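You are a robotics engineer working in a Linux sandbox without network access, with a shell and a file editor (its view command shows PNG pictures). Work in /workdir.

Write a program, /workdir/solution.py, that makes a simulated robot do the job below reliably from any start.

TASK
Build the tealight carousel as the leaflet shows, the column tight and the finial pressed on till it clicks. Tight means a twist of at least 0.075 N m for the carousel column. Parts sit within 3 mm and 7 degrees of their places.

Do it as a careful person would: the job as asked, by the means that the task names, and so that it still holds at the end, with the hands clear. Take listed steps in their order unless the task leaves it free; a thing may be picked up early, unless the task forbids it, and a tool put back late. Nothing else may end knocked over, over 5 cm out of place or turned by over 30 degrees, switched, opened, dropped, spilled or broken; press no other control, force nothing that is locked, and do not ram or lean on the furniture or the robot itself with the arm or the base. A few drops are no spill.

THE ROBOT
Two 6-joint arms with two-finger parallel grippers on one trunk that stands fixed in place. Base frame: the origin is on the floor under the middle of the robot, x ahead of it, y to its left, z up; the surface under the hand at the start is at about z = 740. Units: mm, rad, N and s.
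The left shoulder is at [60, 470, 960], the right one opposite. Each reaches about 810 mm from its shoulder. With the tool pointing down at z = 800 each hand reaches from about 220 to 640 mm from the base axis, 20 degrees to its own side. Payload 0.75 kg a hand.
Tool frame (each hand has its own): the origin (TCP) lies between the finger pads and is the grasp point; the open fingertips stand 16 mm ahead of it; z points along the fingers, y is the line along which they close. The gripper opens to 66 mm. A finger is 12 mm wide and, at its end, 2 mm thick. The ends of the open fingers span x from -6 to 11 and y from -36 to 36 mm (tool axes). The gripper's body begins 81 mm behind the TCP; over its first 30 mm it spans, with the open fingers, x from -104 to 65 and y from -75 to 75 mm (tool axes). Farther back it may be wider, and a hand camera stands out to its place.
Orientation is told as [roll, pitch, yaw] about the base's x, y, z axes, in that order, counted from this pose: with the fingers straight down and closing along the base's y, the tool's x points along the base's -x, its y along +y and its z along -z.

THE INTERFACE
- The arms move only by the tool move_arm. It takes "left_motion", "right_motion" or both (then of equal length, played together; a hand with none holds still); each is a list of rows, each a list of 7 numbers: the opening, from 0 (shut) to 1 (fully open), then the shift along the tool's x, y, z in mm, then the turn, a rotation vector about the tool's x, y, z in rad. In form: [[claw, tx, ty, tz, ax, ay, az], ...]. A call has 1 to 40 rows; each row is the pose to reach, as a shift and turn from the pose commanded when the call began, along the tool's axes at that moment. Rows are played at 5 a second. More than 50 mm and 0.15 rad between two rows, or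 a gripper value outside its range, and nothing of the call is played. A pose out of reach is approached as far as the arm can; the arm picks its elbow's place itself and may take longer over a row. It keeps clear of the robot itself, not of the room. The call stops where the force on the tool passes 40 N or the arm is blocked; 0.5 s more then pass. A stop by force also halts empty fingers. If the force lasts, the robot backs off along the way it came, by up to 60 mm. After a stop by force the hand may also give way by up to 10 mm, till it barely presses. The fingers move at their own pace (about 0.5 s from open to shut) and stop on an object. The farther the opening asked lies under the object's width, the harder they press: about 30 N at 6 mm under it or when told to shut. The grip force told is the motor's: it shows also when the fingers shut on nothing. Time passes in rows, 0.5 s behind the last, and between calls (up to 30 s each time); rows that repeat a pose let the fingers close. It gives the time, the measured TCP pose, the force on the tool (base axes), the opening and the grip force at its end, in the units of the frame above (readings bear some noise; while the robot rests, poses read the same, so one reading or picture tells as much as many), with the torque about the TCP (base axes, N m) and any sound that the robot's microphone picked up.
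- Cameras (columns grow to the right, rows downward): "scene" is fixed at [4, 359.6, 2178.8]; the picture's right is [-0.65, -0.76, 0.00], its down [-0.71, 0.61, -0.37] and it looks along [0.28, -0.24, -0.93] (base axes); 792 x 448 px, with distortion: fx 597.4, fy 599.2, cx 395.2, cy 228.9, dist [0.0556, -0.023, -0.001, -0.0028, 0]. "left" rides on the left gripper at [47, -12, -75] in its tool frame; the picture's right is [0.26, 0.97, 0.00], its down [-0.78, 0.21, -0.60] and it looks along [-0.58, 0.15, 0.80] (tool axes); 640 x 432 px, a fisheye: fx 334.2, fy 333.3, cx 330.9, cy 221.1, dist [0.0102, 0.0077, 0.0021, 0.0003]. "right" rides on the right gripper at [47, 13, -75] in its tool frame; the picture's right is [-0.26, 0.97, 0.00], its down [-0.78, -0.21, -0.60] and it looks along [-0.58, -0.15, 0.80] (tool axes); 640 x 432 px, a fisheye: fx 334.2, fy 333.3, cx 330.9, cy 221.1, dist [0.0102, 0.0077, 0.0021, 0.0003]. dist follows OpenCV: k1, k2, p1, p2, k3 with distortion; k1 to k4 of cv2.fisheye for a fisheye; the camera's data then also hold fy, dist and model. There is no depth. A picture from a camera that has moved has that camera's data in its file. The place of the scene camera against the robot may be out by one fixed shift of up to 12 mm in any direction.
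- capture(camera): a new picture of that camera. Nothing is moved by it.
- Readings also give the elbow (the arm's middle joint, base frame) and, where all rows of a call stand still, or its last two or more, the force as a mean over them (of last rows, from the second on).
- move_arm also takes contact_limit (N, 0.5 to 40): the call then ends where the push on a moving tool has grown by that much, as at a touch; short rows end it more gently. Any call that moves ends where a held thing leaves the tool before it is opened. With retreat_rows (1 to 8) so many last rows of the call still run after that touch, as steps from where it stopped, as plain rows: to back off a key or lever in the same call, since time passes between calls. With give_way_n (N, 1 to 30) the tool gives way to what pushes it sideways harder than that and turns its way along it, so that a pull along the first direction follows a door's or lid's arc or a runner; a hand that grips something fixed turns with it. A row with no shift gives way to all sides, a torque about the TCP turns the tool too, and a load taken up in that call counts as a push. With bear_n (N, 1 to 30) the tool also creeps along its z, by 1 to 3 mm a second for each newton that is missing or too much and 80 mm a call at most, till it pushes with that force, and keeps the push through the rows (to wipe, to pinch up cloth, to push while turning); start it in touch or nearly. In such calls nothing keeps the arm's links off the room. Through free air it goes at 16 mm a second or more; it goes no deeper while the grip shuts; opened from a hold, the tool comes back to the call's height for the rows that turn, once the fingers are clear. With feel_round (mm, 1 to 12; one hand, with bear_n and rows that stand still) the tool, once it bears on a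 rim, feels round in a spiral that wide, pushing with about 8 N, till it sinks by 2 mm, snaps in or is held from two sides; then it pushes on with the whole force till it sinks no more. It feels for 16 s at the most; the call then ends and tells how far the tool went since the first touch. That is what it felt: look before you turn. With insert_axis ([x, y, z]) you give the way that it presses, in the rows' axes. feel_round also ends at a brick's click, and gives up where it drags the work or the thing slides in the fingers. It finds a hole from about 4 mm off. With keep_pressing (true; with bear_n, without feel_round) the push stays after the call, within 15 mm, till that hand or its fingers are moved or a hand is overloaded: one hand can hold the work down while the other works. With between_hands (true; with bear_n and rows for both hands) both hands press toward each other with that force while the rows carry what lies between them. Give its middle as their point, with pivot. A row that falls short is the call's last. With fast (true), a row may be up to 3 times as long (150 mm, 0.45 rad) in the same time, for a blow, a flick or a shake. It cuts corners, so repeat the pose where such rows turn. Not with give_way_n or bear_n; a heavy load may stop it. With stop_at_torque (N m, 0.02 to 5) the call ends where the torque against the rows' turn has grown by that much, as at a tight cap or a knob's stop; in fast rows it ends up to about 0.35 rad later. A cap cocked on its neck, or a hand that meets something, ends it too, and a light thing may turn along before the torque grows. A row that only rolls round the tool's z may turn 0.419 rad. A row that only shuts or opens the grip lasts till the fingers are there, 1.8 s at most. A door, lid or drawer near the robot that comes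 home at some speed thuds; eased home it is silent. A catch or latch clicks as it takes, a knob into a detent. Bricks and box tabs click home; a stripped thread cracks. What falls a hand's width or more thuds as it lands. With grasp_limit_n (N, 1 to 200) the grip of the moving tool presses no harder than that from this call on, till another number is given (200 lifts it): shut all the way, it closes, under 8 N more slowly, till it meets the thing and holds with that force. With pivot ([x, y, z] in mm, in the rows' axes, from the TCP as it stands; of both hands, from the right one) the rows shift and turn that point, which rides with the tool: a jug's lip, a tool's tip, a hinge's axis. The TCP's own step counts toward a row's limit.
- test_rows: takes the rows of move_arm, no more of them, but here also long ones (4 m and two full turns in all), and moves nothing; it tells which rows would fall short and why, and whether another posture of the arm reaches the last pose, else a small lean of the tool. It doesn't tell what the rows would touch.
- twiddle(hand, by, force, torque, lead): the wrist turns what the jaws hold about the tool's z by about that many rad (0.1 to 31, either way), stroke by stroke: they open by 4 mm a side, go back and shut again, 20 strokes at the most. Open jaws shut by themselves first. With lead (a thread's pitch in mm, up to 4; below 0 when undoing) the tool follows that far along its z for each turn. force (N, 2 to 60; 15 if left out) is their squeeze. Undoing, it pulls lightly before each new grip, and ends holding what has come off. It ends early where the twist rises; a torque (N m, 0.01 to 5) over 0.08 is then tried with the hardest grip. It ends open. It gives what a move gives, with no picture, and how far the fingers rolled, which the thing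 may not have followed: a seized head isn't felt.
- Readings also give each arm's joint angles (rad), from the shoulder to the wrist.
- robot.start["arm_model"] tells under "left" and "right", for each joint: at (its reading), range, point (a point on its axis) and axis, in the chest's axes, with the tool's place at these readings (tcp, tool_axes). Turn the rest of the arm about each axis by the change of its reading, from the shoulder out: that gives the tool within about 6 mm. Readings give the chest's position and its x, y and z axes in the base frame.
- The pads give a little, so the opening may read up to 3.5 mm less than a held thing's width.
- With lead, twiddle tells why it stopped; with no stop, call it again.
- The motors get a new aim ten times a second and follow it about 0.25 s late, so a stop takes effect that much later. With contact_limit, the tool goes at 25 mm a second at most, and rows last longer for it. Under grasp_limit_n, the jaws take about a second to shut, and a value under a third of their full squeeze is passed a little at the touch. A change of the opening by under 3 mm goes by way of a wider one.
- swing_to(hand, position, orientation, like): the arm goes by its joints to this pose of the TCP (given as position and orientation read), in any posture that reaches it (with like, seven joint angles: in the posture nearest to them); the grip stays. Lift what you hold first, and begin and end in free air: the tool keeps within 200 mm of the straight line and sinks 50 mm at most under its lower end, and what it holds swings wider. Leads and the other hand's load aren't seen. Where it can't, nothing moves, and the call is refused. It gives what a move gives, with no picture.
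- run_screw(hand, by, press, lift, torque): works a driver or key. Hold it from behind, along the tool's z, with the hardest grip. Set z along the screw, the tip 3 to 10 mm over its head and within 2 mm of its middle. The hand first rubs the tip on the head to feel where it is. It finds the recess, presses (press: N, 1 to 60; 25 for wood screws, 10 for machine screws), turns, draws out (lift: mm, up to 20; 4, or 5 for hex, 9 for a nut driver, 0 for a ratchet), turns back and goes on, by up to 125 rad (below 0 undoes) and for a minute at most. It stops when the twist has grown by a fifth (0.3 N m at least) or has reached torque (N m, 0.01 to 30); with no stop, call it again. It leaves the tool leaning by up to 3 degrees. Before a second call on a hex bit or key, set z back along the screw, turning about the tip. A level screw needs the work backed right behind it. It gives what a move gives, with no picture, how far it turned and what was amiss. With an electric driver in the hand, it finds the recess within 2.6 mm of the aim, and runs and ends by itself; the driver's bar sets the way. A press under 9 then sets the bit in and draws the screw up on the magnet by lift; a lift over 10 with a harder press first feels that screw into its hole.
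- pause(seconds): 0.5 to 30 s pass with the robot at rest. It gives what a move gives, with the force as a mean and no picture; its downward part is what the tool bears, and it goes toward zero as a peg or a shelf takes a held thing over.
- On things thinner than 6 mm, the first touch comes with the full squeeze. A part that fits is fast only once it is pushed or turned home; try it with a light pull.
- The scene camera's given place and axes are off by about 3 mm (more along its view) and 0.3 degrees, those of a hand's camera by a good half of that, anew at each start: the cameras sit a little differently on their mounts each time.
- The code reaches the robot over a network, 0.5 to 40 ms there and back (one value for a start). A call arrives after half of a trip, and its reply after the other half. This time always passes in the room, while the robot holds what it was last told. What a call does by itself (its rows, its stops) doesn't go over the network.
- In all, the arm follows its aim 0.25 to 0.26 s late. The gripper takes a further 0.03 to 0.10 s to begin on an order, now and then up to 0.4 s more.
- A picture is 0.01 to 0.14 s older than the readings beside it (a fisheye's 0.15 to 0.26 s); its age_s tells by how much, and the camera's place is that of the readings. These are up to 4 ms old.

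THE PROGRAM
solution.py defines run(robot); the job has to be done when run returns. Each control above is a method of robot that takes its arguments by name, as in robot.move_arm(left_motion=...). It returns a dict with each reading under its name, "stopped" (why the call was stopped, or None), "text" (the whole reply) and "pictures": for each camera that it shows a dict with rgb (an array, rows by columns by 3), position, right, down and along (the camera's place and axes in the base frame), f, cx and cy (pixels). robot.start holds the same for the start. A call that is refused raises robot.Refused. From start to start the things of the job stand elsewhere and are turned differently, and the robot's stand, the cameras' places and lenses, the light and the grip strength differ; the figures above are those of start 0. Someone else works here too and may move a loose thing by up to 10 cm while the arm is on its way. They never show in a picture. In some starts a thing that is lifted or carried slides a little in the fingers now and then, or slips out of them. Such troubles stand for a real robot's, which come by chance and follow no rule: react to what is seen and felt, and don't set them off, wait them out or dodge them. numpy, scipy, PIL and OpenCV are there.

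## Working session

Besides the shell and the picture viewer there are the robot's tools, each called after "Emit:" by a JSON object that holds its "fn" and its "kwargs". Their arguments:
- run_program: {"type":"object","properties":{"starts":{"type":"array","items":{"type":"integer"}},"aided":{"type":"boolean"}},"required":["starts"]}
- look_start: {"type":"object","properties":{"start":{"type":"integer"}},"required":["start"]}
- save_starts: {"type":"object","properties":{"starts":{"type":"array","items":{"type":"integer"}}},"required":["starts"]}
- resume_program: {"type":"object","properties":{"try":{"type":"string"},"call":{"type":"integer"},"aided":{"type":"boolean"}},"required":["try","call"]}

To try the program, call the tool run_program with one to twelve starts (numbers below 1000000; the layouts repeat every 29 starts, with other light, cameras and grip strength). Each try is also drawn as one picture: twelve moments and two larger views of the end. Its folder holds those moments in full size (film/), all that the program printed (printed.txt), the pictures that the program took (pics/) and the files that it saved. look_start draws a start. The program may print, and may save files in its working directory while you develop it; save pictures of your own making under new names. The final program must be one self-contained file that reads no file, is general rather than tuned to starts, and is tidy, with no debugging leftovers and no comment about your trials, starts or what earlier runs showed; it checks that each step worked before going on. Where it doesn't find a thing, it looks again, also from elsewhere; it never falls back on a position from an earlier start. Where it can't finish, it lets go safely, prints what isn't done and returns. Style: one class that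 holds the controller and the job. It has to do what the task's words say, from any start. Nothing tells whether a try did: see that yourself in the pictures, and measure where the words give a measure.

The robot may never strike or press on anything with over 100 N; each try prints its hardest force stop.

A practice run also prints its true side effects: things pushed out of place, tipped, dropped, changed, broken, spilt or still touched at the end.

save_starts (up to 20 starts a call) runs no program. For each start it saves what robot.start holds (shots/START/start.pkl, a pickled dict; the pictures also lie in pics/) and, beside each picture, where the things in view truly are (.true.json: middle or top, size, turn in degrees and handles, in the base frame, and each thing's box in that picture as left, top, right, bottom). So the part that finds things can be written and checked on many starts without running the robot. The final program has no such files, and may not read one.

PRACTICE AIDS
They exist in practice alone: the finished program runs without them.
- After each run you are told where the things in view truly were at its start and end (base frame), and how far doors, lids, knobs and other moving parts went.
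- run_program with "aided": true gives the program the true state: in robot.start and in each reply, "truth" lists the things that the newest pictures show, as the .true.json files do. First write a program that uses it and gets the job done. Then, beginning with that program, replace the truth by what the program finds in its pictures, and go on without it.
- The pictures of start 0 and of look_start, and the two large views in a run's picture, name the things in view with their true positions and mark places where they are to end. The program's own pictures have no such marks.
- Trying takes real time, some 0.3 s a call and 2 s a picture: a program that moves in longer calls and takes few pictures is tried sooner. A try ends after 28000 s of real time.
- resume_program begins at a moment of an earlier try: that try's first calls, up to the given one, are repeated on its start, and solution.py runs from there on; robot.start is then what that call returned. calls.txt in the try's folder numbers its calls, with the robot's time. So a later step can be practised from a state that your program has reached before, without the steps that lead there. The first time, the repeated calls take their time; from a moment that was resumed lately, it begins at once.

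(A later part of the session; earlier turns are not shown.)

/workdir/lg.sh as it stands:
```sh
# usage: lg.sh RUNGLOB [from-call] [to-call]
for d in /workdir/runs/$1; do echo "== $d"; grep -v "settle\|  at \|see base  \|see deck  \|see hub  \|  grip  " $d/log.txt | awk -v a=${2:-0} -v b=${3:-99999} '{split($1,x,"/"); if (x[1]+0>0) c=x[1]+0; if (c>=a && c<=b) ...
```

View /workdir/v/a.png

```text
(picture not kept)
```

```bash
cd /workdir && W=230 sh lg.sh 035_start37 150 830 | grep -v "see tealight\|see tulip" | cut -c1-230
```

```text
== /workdir/runs/035_start37
152/252s   pressed left 0.3 4.9(0.4;-2) 3.1(0.5;-1) 1.0(0.5;-1) 0.9(1.0;1) 0.4(0.6;2) 0.3(0.1;5)
156/256s   SEAT tealight [ 0.1 -0.1 -1.1 -3.5  1.  -0.8] t0.70 a0.66 s0.82 n79 [o28]
156/256s MARK m4 add tealight
156/256s PICK tealight left lean 0 w38 cost 6.7 open 52 [502. 132. 748.] roll 0 
181/292s   pressed left 0.7 6.1(1.6;-2) 5.1(1.6;-0) 2.0(0.4;-1) 0.9(0.5;0) 0.8(0.2;2) 0.7(0.5;4)
185/296s   SEAT tealight [-0.1  0.  -2.1  0.3 -2.2 -0. ] t0.72 a0.83 s0.68 n78 [o36]
185/296s MARK m5 add column
185/296s PICK column left lean -24 w14 cost 1.6 open 28 [559. 148. 748.] roll 0 
188/303s   see column  [-0.   0.2 -0.   0.  -0.  -0.6] t0.88 a0.90 s0.90 n199 [o37]
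238/364s TROUBLE Trouble('the column does not go in')
238/364s  lay down
247/382s  find column 2 0.90 [444. 177. 747.] [ 0. -0. 19.] [o53]
247/382s PICK column left lean -12 w14 cost 1.0 open 28 [444. 177. 747.] roll 0 
249/385s   see column  [ 0.3  0.1  0.  -0.  -0.   0.4] t0.86 a0.87 s0.89 n197 [o54]
274/415s   pressed left 3.4 11.9(0.4;-3) 9.6(1.3;-2) 6.3(0.8;-3) 3.5(1.0;-0) 3.5(0.1;3) 3.4(0.1;6)
278/419s   SEAT column [ 0.4 -0.6  2.8 -0.1 -0.1  3. ] t0.76 a0.80 s0.76 n197 [o61]
278/419s MARK m6 tighten 
278/419s PICK column left lean 0 w25 cost 0.0 open 44 [362.  10. 770.] roll -0 
378/558s   screw 0.29500000000000004 q6 -1.56 [-5.   4.4  2.2]
382/562s MARK m7 add deck
382/562s PICK deck left lean -24 w25 cost 2.0 open 39 [513. 272. 748.] roll -0 
   !! 397 move_arm {'stopped': 'stopped in row 9 (left hand): the held thing left the tool; the commanded pose is now the measured one', 'stopped in row 9 (left hand)': 'the held thing left the tool; the commanded pose is now the 
397/590s TROUBLE Trouble('the arm was stopped on its way')
402/600s  find deck 2 0.90 [486. 183. 748.] [-0.  0. 96.] [o66]
402/600s PICK deck left lean -24 w25 cost 2.1 open 39 [486. 183. 748.] roll -0 
433/638s   pressed left 5.3 48.3(0.8;-0) 44.9(1.0;-1) 43.4(0.3;-0) 41.4(0.6;1) 34.0(0.2;1) 24.9(0.1;-0) 16.8(0.6;-1) 9.3(0.2;-0) 5.3(0.5;5)
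449/657s   pressed left 4.7 47.8(0.7;-1) 46.3(0.6;-0) 43.3(0.3;-1) 41.0(0.6;-0) 33.0(0.3;0) 26.5(1.1;1) 22.5(1.3;0) 14.0(0.1;-0) 5.9(0.2;-0) 4.8(1.0;4) 4.7(0.3;5)
465/676s   pressed left 4.6 47.5(1.4;-2) 47.6(0.9;-1) 46.7(0.6;1) 42.1(0.4;-0) 35.3(0.9;1) 26.4(0.5;-0) 16.2(0.7;-2) 10.2(0.5;-0) 4.8(0.3;2) 4.7(0.2;4) 4.6(0.2;6)
481/695s   pressed left 4.6 49.6(0.7;-1) 47.2(0.2;-0) 42.8(1.0;-2) 35.3(0.9;-2) 28.6(0.8;-1) 20.7(0.3;-0) 11.6(0.4;-2) 4.9(0.3;-0) 4.8(0.3;5) 4.6(0.2;6)
499/716s   pressed left 3.7 47.0(0.7;-1) 44.1(0.6;-2) 42.6(0.6;-1) 34.6(0.8;-0) 26.4(0.6;-1) 19.1(0.3;-0) 11.0(0.7;0) 4.6(0.5;2) 4.1(0.2;3) 4.0(0.2;5) 3.7(0.2;7)
517/737s   pressed left 1.2 45.7(1.4;-0) 43.8(1.4;0) 41.7(1.0;0) 32.2(0.5;-1) 22.3(0.6;-4) 16.7(0.4;-1) 8.7(0.3;-1) 1.6(0.2;0) 1.5(0.1;2) 1.4(0.1;4) 1.3(0.1;5) 1.2(0.3;8)
521/741s   SEAT deck [ 0.1 -0.3 -0.5 -0.4 -0.1 -0. ] t0.88 a0.87 s0.92 n274 [o85]
521/741s MARK m8 add tulip
521/741s PICK tulip right lean -12 w15 cost 2.7 open 29 [ 498. -432.  740.] roll -0 
553/786s   pressed left 0.1 13.6(0.8;1) 9.2(2.7;0) 8.3(1.4;1) 4.3(0.6;-1) 2.2(1.3;2) 0.2(1.2;3) 0.1(1.2;4)
557/790s   SEAT tulip [-0.2 -0.  -0.   0.   0.2 -0.1] t0.70 a0.71 s0.75 n87 [o96]
557/790s MARK m9 add tulip
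557/790s PICK tulip right lean -12 w15 cost 4.5 open 29 [310. -86. 748.] roll -0 
581/821s   pressed left -0.3 12.9(0.5;2) 7.2(2.0;1) 3.6(1.1;-0) 0.6(0.6;-1) 0.3(1.1;1) -0.2(0.2;1) -0.3(0.6;4)
585/825s   turned deck 4
585/825s   SEAT tulip [ 0.4  0.1  0.5  0.3 -0.1 -0.4] t0.72 a0.71 s0.79 n87 [o107]
585/825s MARK m10 add tulip
585/825s PICK tulip right lean -12 w15 cost 6.1 open 29 [ 605. -356.  748.] roll -0 
588/832s   (surprise 47) [-3.3 -0.4 -1.   0.1 -1.3  0.1]
599/844s   (surprise 77) [-3.1 -0.4 -1.   0.2 -1.5  0. ]
614/864s   pressed left -1.5 9.0(0.6;1) 4.3(0.9;-2) 1.0(1.5;-2) -0.4(1.1;-1) -0.5(0.4;3) -0.9(0.2;3) -1.5(1.5;5)
618/868s   turned deck 3
618/868s   SEAT tulip [-0.3 -0.1 -0.1 -0.3 -0.1  0.3] t0.66 a0.64 s0.77 n63 [o118]
618/868s MARK m11 add hub
618/868s PICK hub right lean -12 w54 cost 2.1 open 66 [ 506. -327.  748.] roll -0 
   !! 632 move_arm {'stopped': 'stopped in row 7 (right hand): the held thing left the tool; the commanded pose is now the measured one', 'stopped in row 7 (right hand)': 'the held thing left the tool; the commanded pose is now th
632/889s TROUBLE Trouble('the arm was stopped on its way')
638/898s  find hub 2 0.93 [ 507. -282.  748.] [-0.  0. 37.] [o121]
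638/898s PICK hub right lean -24 w54 cost 2.8 open 66 [ 507. -282.  748.] roll -0 
667/936s   pressed left 0.4 29.5(2.1;-1) 29.1(0.4;1) 26.1(0.7;-0) 18.4(0.5;0) 8.8(0.4;-1) 0.9(0.2;-1) 0.5(0.2;1) 0.4(0.2;3) 0.4(0.2;5)
671/940s   SEAT hub [-0.  -0.   0.1 -0.1 -0.1 -0. ] t0.95 a0.97 s0.96 n265 [o131]
671/940s MARK m12 add vane
671/940s PICK vane right lean 0 w12 cost 17.8 open 26 [ 258. -127.  752.] roll -39 relay
673/959s   see vane  [-0.1  0.1  0.3 -0.2 -0.1 -0.1] t0.84 a0.97 s0.76 n148 [o132]
682/969s  lay down
692/991s  find vane 2 0.87 [ 478. -122.  762.] [ -33.   12. -151.] [o134]
692/991s PICK vane right lean -12 w7 cost 4.7 open 21 [ 478. -122.  762.] roll -33 
694/997s   see vane  [-0.1 -0.1 -0.2 -0.7  0.1  0.1] t0.80 a0.81 s0.83 n158 [o135]
719/1029s   pressed left -0.1 15.0(1.0;-3) 13.7(0.3;-2) 11.7(0.6;-0) 9.0(0.3;-0) 0.6(0.8;-2) 0.6(0.4;-0) 0.3(0.3;2) -0.0(0.5;4) -0.1(0.3;6)
723/1033s   SEAT vane [-0.3  0.  -1.8  0.8 -3.9  0. ] t0.80 a0.85 s0.81 n126 [o146]
723/1033s MARK m13 add vane
723/1033s PICK vane left lean -12 w13 cost 16.9 open 27 [282. 181. 753.] roll -86 relay
726/1054s   see vane  [-0.   0.2  0.2  0.3 -1.8  0. ] t0.87 a0.97 s0.82 n157 [o147]
735/1065s  lay down
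745/1088s  find vane 2 0.86 [551. 241. 761.] [-30.  12. 151.] [o149]
745/1088s PICK vane left lean -12 w7 cost 4.3 open 21 [551. 241. 761.] roll -30 
747/1097s   see vane  [ 0.3  0.5  0.3  2.3 -1.9  0.8] t0.85 a0.94 s0.82 n150 [o150]
778/1132s   pressed left -0.3 17.4(0.9;-4) 15.8(0.3;-4) 13.1(0.9;-5) 12.6(0.5;-3) 9.3(0.6;-4) 3.6(0.7;-2) 2.7(0.3;-0) 0.6(0.3;-0) 0.4(0.1;1) 0.4(0.1;3) -0.3(0.7;5)
782/1136s   SEAT vane [-0.4  0.4 -2.2 -1.9 -4.6  1.2] t0.81 a0.91 s0.77 n115 [o161]
782/1136s MARK m14 add vane
782/1136s PICK vane left lean 12 w7 cost 4.5 open 21 [348. 378. 761.] roll -33 
784/1142s   see vane  [ 0.   0.3 -0.2 -1.2 -0.9  0.1] t0.78 a0.83 s0.76 n190 [o162]
810/1176s   pressed left 2.1 14.0(0.5;-5) 12.7(0.6;-5) 11.3(0.3;-4) 8.7(0.1;-4) 5.1(1.6;-1) 3.7(0.3;1) 3.2(0.1;2) 2.8(0.5;3) 2.1(0.2;5)
814/1181s   turned hub -6
814/1181s   SEAT vane [-0.   0.4 -0.2 -5.6 -2.   0.2] t0.86 a0.95 s0.83 n156 [o173]
819/1191s TROUBLE Trouble('the vane is not fully in')
819/1191s PICK vane left lean 0 w7 cost 9.9 open 21 [370.  30. 881.] roll -4 
821/1196s   see vane  [ 0.6 -0.2 -0.5  0.2 -0.3  0.1] t0.80 a0.84 s0.81 n125 [o180]
```

```bash
cd /workdir; ls; wc -l src/*.py; cat build.sh lg.sh res.sh full.py exp.py
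```

```text
__pycache__
an1.py
an10.py
an11.py
an2.py
an3.py
an4.py
an5.py
an6.py
an7.py
an7b.py
an8.py
an9.py
build.sh
cal.pkl
dev.py
ed.py
exp.py
full.py
grid.py
kin.py
lb.py
lg.sh
mont.py
om.py
pics
plot.py
res.sh
runs
shots
shp.py
sol.py
solution.py
src
st.py
start0
t1.py
t10.py
t11.py
t12.py
t13.py
t2.py
t3.py
t4.py
t5.py
t6.py
t6all.sh
t7.py
t8.py
t9.py
v
vp.pkl
vw.py
   329 src/a_head.py
   167 src/b1_shapes.py
    62 src/b2_parts.py
    30 src/b3_sight.py
   177 src/b3x_colour.py
   175 src/b4_reach.py
   258 src/c_ctrl.py
   278 src/cf_find.py
   300 src/d_plan.py
   168 src/e_hand.py
   231 src/f_job.py
  2175 total
cd /workdir; cat $(LC_ALL=C ls src/*.py) > sol.py
# usage: lg.sh RUNGLOB [from-call] [to-call]
for d in /workdir/runs/$1; do echo "== $d"; grep -v "settle\|  at \|see base  \|see deck  \|see hub  \|  grip  " $d/log.txt | awk -v a=${2:-0} -v b=${3:-99999} '{split($1,x,"/"); if (x[1]+0>0) c=x[1]+0; if (c>=a && c<=b) print}' | cut -c1-${W:-220}; done
# usage: res.sh RUN mN [method]
cat > /workdir/solution.py <<F
import sys; sys.path.insert(0,'/workdir')
from exp import *
def run(robot):
    s=Exp.load(robot,'$1/$2'); s.guard(s.${3:-go_on})
F
grep "MARK $2 " /workdir/runs/$1/log.txt
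import sys; sys.path.insert(0,'/workdir')
from exp import *
def run(robot):
    s=Exp(robot); s.guard(s.work)
import sys; sys.path.insert(0,'.')
import importlib.util,shutil,os,pickle,time,traceback
shutil.copy('/workdir/sol.py','sol.py')
import sol
from sol import *
sys.path.append('/workdir')
from kin import dump_views
import vw
np.set_printoptions(precision=1,suppress=True,linewidth=170)
D=np.array([1,1,1,57.3,57.3,57.3])
class Count:
    def __init__(s,robot,n=0): s.r=robot; s.n=n; s.start=robot.start; s.Refused=robot.Refused; s.log=None
    def __getattr__(s,name):
        def f(**k):
            s.n+=1; r=getattr(s.r,name)(**k)
            x={a:b for a,b in r.items() if b and not isinstance(b,list) and not a.startswith(('left','right','time','text','chest','pictures','truth'))}
            if name not in('move_arm','capture','swing_to') or k.get('bear_n'): x['text']=' | '.join(l for l in r['text'].split('\n') if not l.startswith(('left_','right_','chest','time')))
            if x: print('   !!',s.n,name,x,file=s.log,flush=True)
            return r
        return f
class Exp(CarouselBuilder):
    n=0; nm=0
    def __init__(s,robot):
        s.open(robot,0); super().__init__(s.robot)
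    def open(s,robot,n): s.log=open('log.txt','w'); s.robot=Count(robot,n); s.robot.log=s.log; s.kept=[]
    def say(s,*a): print('%d/%.0fs'%(s.robot.n,s.reply['time_s']),*a,file=s.log,flush=True)
    def shot(s,v,tag,*pairs,P=None,half=45):
        im,pr=vw.aimed(v,carry(v.tool,[8,0,22]) if P is None else P,half,360)
        for k,(sh,p) in enumerate(pairs):
            for u in pr(carry(p,sh.points[visible_edges(v,sh,p,[q for q in pairs if q[0] is not sh])])): cv2.circle(im,(int(u[0]*16),int(u[1]*16)),10,[(0,0,255),(255,0,0),(0,255,0)][k%3],-1,cv2.LINE_AA,4)
        cv2.putText(im,'%d %s'%(s.n,tag),(3,14),0,.5,(255,255,0)); cv2.imwrite('o%03d.jpg'%s.n,im[:,:,::-1]); s.n+=1; return '[o%d]'%(s.n-1)
    def mark(s,name):
        s.say('MARK m%d'%s.nm,name); s.nm+=1
        pickle.dump(dict({k:v for k,v in vars(s).items() if k not in('robot','scene','reply','log','kept')},calls0=s.robot.n),open('m%d.pkl'%(s.nm-1),'wb'))
    @classmethod
    def load(c,robot,f):
        s=c.__new__(c); d=pickle.load(open('/workdir/runs/'+f+'.pkl','rb')); s.open(robot,d['calls0']); s.clicked=False; vars(s).update(d); [vars(a).setdefault('seen_at',np.inf) for a in s.arms.values()]; s.n=0; s.take(robot.start); [setattr(t,'pose',frame(axes_from(*t.pose[:3,:3].T),t.pose[:3,3])) for t in s.things]; return s
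    def look(s,h):
        v=super().look(h); s.last=None; v.call=s.robot.n
        if not v.on_grid: s.say('  (off grid)',getattr(v,'surprise',''))
        elif v.surprise>40: s.say('  (surprise %.0f)'%v.surprise,v.miss*D)
        dump_views([v],'v%04d.pkl'%s.robot.n,mat=s.mat,things=s.things,arms=s.arms); return v
    def survey(s,earlier=()):
        V=super().survey(earlier); s.say('survey',''.join('x' if v.on_grid else '.' for v in V))
        if not os.path.exists('survey.pkl'): dump_views(V,'survey.pkl',mat=s.mat,arms=None)
        return V
    def find(s,kind,views,centre=None,radius=None,fallen=False):
        r=super().find(kind,views,centre,radius,fallen)
        if centre is not None or not r or r.trust<.6:
            s.say(' find',kind,len(views),r and '%.2f %s %s'%(r.trust,r.pose[:3,3].round(),Rotation.from_matrix(r.pose[:3,:3]).as_euler('xyz',True).round()),r and s.shot(s.views_of(views,r.pose[:3,3])[0],'find',(SHAPES[kind],r.pose),P=carry(r.pose,SHAPES[kind].middle),half=max(SHAPES[kind].radius*1.2,35)))
        return r
    def spy(s,f,*a):
        seen=[]; j=sol.judge
        def g(*a,**k): seen.append(j(*a,**k)); return seen[-1]
        sol.judge=g
        try: return f(*a),seen
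        finally: sol.judge=j
    def confirm(s,t,v,*a):
        p=t.pose; ok,seen=s.spy(super().confirm,t,v,*a); r=max(seen,key=lambda r:r.trust); sh=SHAPES[t.kind]; held=s.arms[v.hand].load
        o=s.shot(v,t.kind,(sh,r.pose),*([(SHAPES[held.kind],v.tool@s.arms[v.hand].grip)] if held else []),P=None if held and t.kind!='base' else carry(r.pose,sh.middle),half=max(sh.radius*1.2,35) if not held or t.kind=='base' else 45)
        s.say('  see',t.kind,'' if ok else 'NO',difference(r.pose,p)*D,'t%.2f a%.2f s%.2f n%d'%(r.trust,r.agreement,r.share,r.count),o); return ok
    def confirm_load(s,h,v):
        a=s.arms[h]; g=a.grip; ok,seen=s.spy(super().confirm_load,h,v); r=max(seen,key=lambda r:r.trust)
        s.say('  grip','' if ok else 'NO',difference(a.grip,g)*D,'t%.2f a%.2f s%.2f n%d w%.1f'%(r.trust,r.agreement,r.share,r.count,a.width),len(seen),s.shot(v,'held',(SHAPES[a.load.kind],v.tool@a.grip if ok else r.pose),half=60 if a.load.kind in('vane','column','deck') else 40)); return ok
    def see_rotor(s,t,v):
        p=t.pose; r=super().see_rotor(t,v); a=difference(t.pose,p)[5]*57.3
        if abs(a)>3: s.say('  turned',t.kind,'%.0f'%a)
        return r
    def check_seat(s,t,V):
        r=judge(t.kind,t.pose,V,s.screens(t),SEATED); sh=SHAPES[t.kind]
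        s.say('  SEAT',t.kind,difference(r.pose,t.pose)*D,'t%.2f a%.2f s%.2f n%d'%(r.trust,r.agreement,r.share,r.count),s.shot(V[-1],'seat',(sh,r.pose),P=carry(r.pose,sh.middle),half=max(sh.radius*1.2,35)))
        return super().check_seat(t,V)
    def close_in(s,p):
        s.say('PICK',p.thing.kind,p.hand,'lean %.0f w%.0f cost %.1f open %.0f'%(np.degrees(getattr(p.grasp,'lean',0)),p.grasp.width,getattr(p,'cost',0),p.opening),p.thing.pose[:3,3].round(),'roll %.0f'%np.degrees(np.arctan2(p.thing.pose[2,1],p.thing.pose[2,2])),'relay' if getattr(getattr(p,'use',0),'landings',None) else '')
        super().close_in(p); s.say('  at',difference(s.tool(p.hand),p.thing.pose@p.held_at)*D)
    def settle(s,h,pose,point,axis,*a):
        n=s.robot.n; r=super().settle(h,pose,point,axis,*a); al,sd=s.miss(h,pose,point,axis); s.say('   settle',s.robot.n-n,'%.1f %.1f'%(al,np.linalg.norm(sd)),'turn',(difference(pose,s.tool(h))*D)[3:],'trim',s.arms[h].trim[3:5]*1000); return r
    def press_down(s,h,pose,point,entry,force):
        s.trace=[]; r=super().press_down(h,pose,point,entry,force); s.say('  pressed left %.1f'%r,' '.join(s.trace)); s.trace=None; return r
    def creep(s,h,pose,point,axis,ahead,*a,**k):
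        r=super().creep(h,pose,point,axis,ahead,*a,**k)
        if getattr(s,'trace',None) is not None: al,sd=s.miss(h,pose,point,axis); s.trace.append('%.1f(%.1f;%.0f)'%(al,np.linalg.norm(sd),s.leaning(h)))
        return r
    def play(s,h,aims,**k):
        r=super().play(h,aims,**k); a=s.arms[h]
        with open('play.txt','a') as f: print(s.robot.n,h[0],int(r),len(aims),*['%.4f'%x for x in (*a.q,*(a.aim-a.q))],*['%.1f'%x for x in (*s.tool(h)[:3,3],*a.force,a.width)],file=f)
        return r
    def inspect(s,a):
        r,seen=s.spy(super().inspect,a); T=[t for t in s.things if t.fitted and t.kind in SEATS]
        s.say('INSPECT',' '.join('%s:t%.0f,n%d,z%.1f,r%.0f'%(t.kind[:2],100*x.trust,x.count,(x.pose-t.pose)[2,3],np.degrees(np.linalg.norm(difference(x.pose,t.pose)[3:5]))) for t,x in zip(T,seen[-len(T):]))); return r
    def persist(s,step,*a): s.mark(step.__name__+' '+' '.join(a)); return super().persist(step,*a)
    def screw(s,h):
        r=super().screw(h); s.say('  screw',r,'q6 %.2f'%s.arms[h].q[5],s.arms[h].force); return r
    def note(s,t): s.say('TROUBLE',repr(t))
    def lay_down(s,h,*a): s.say(' lay down'); return super().lay_down(h,*a)
    def guard(s,f):
        try: f()
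        except Exception: traceback.print_exc(file=s.log); print(traceback.format_exc().split('\n')[-2])
        print('end',s.robot.n,'%.0fs'%s.reply['time_s'],'cpu %.0f'%time.process_time(),{k:len(s.parts(k,True)) for k in KIT if s.parts(k,True)})
```

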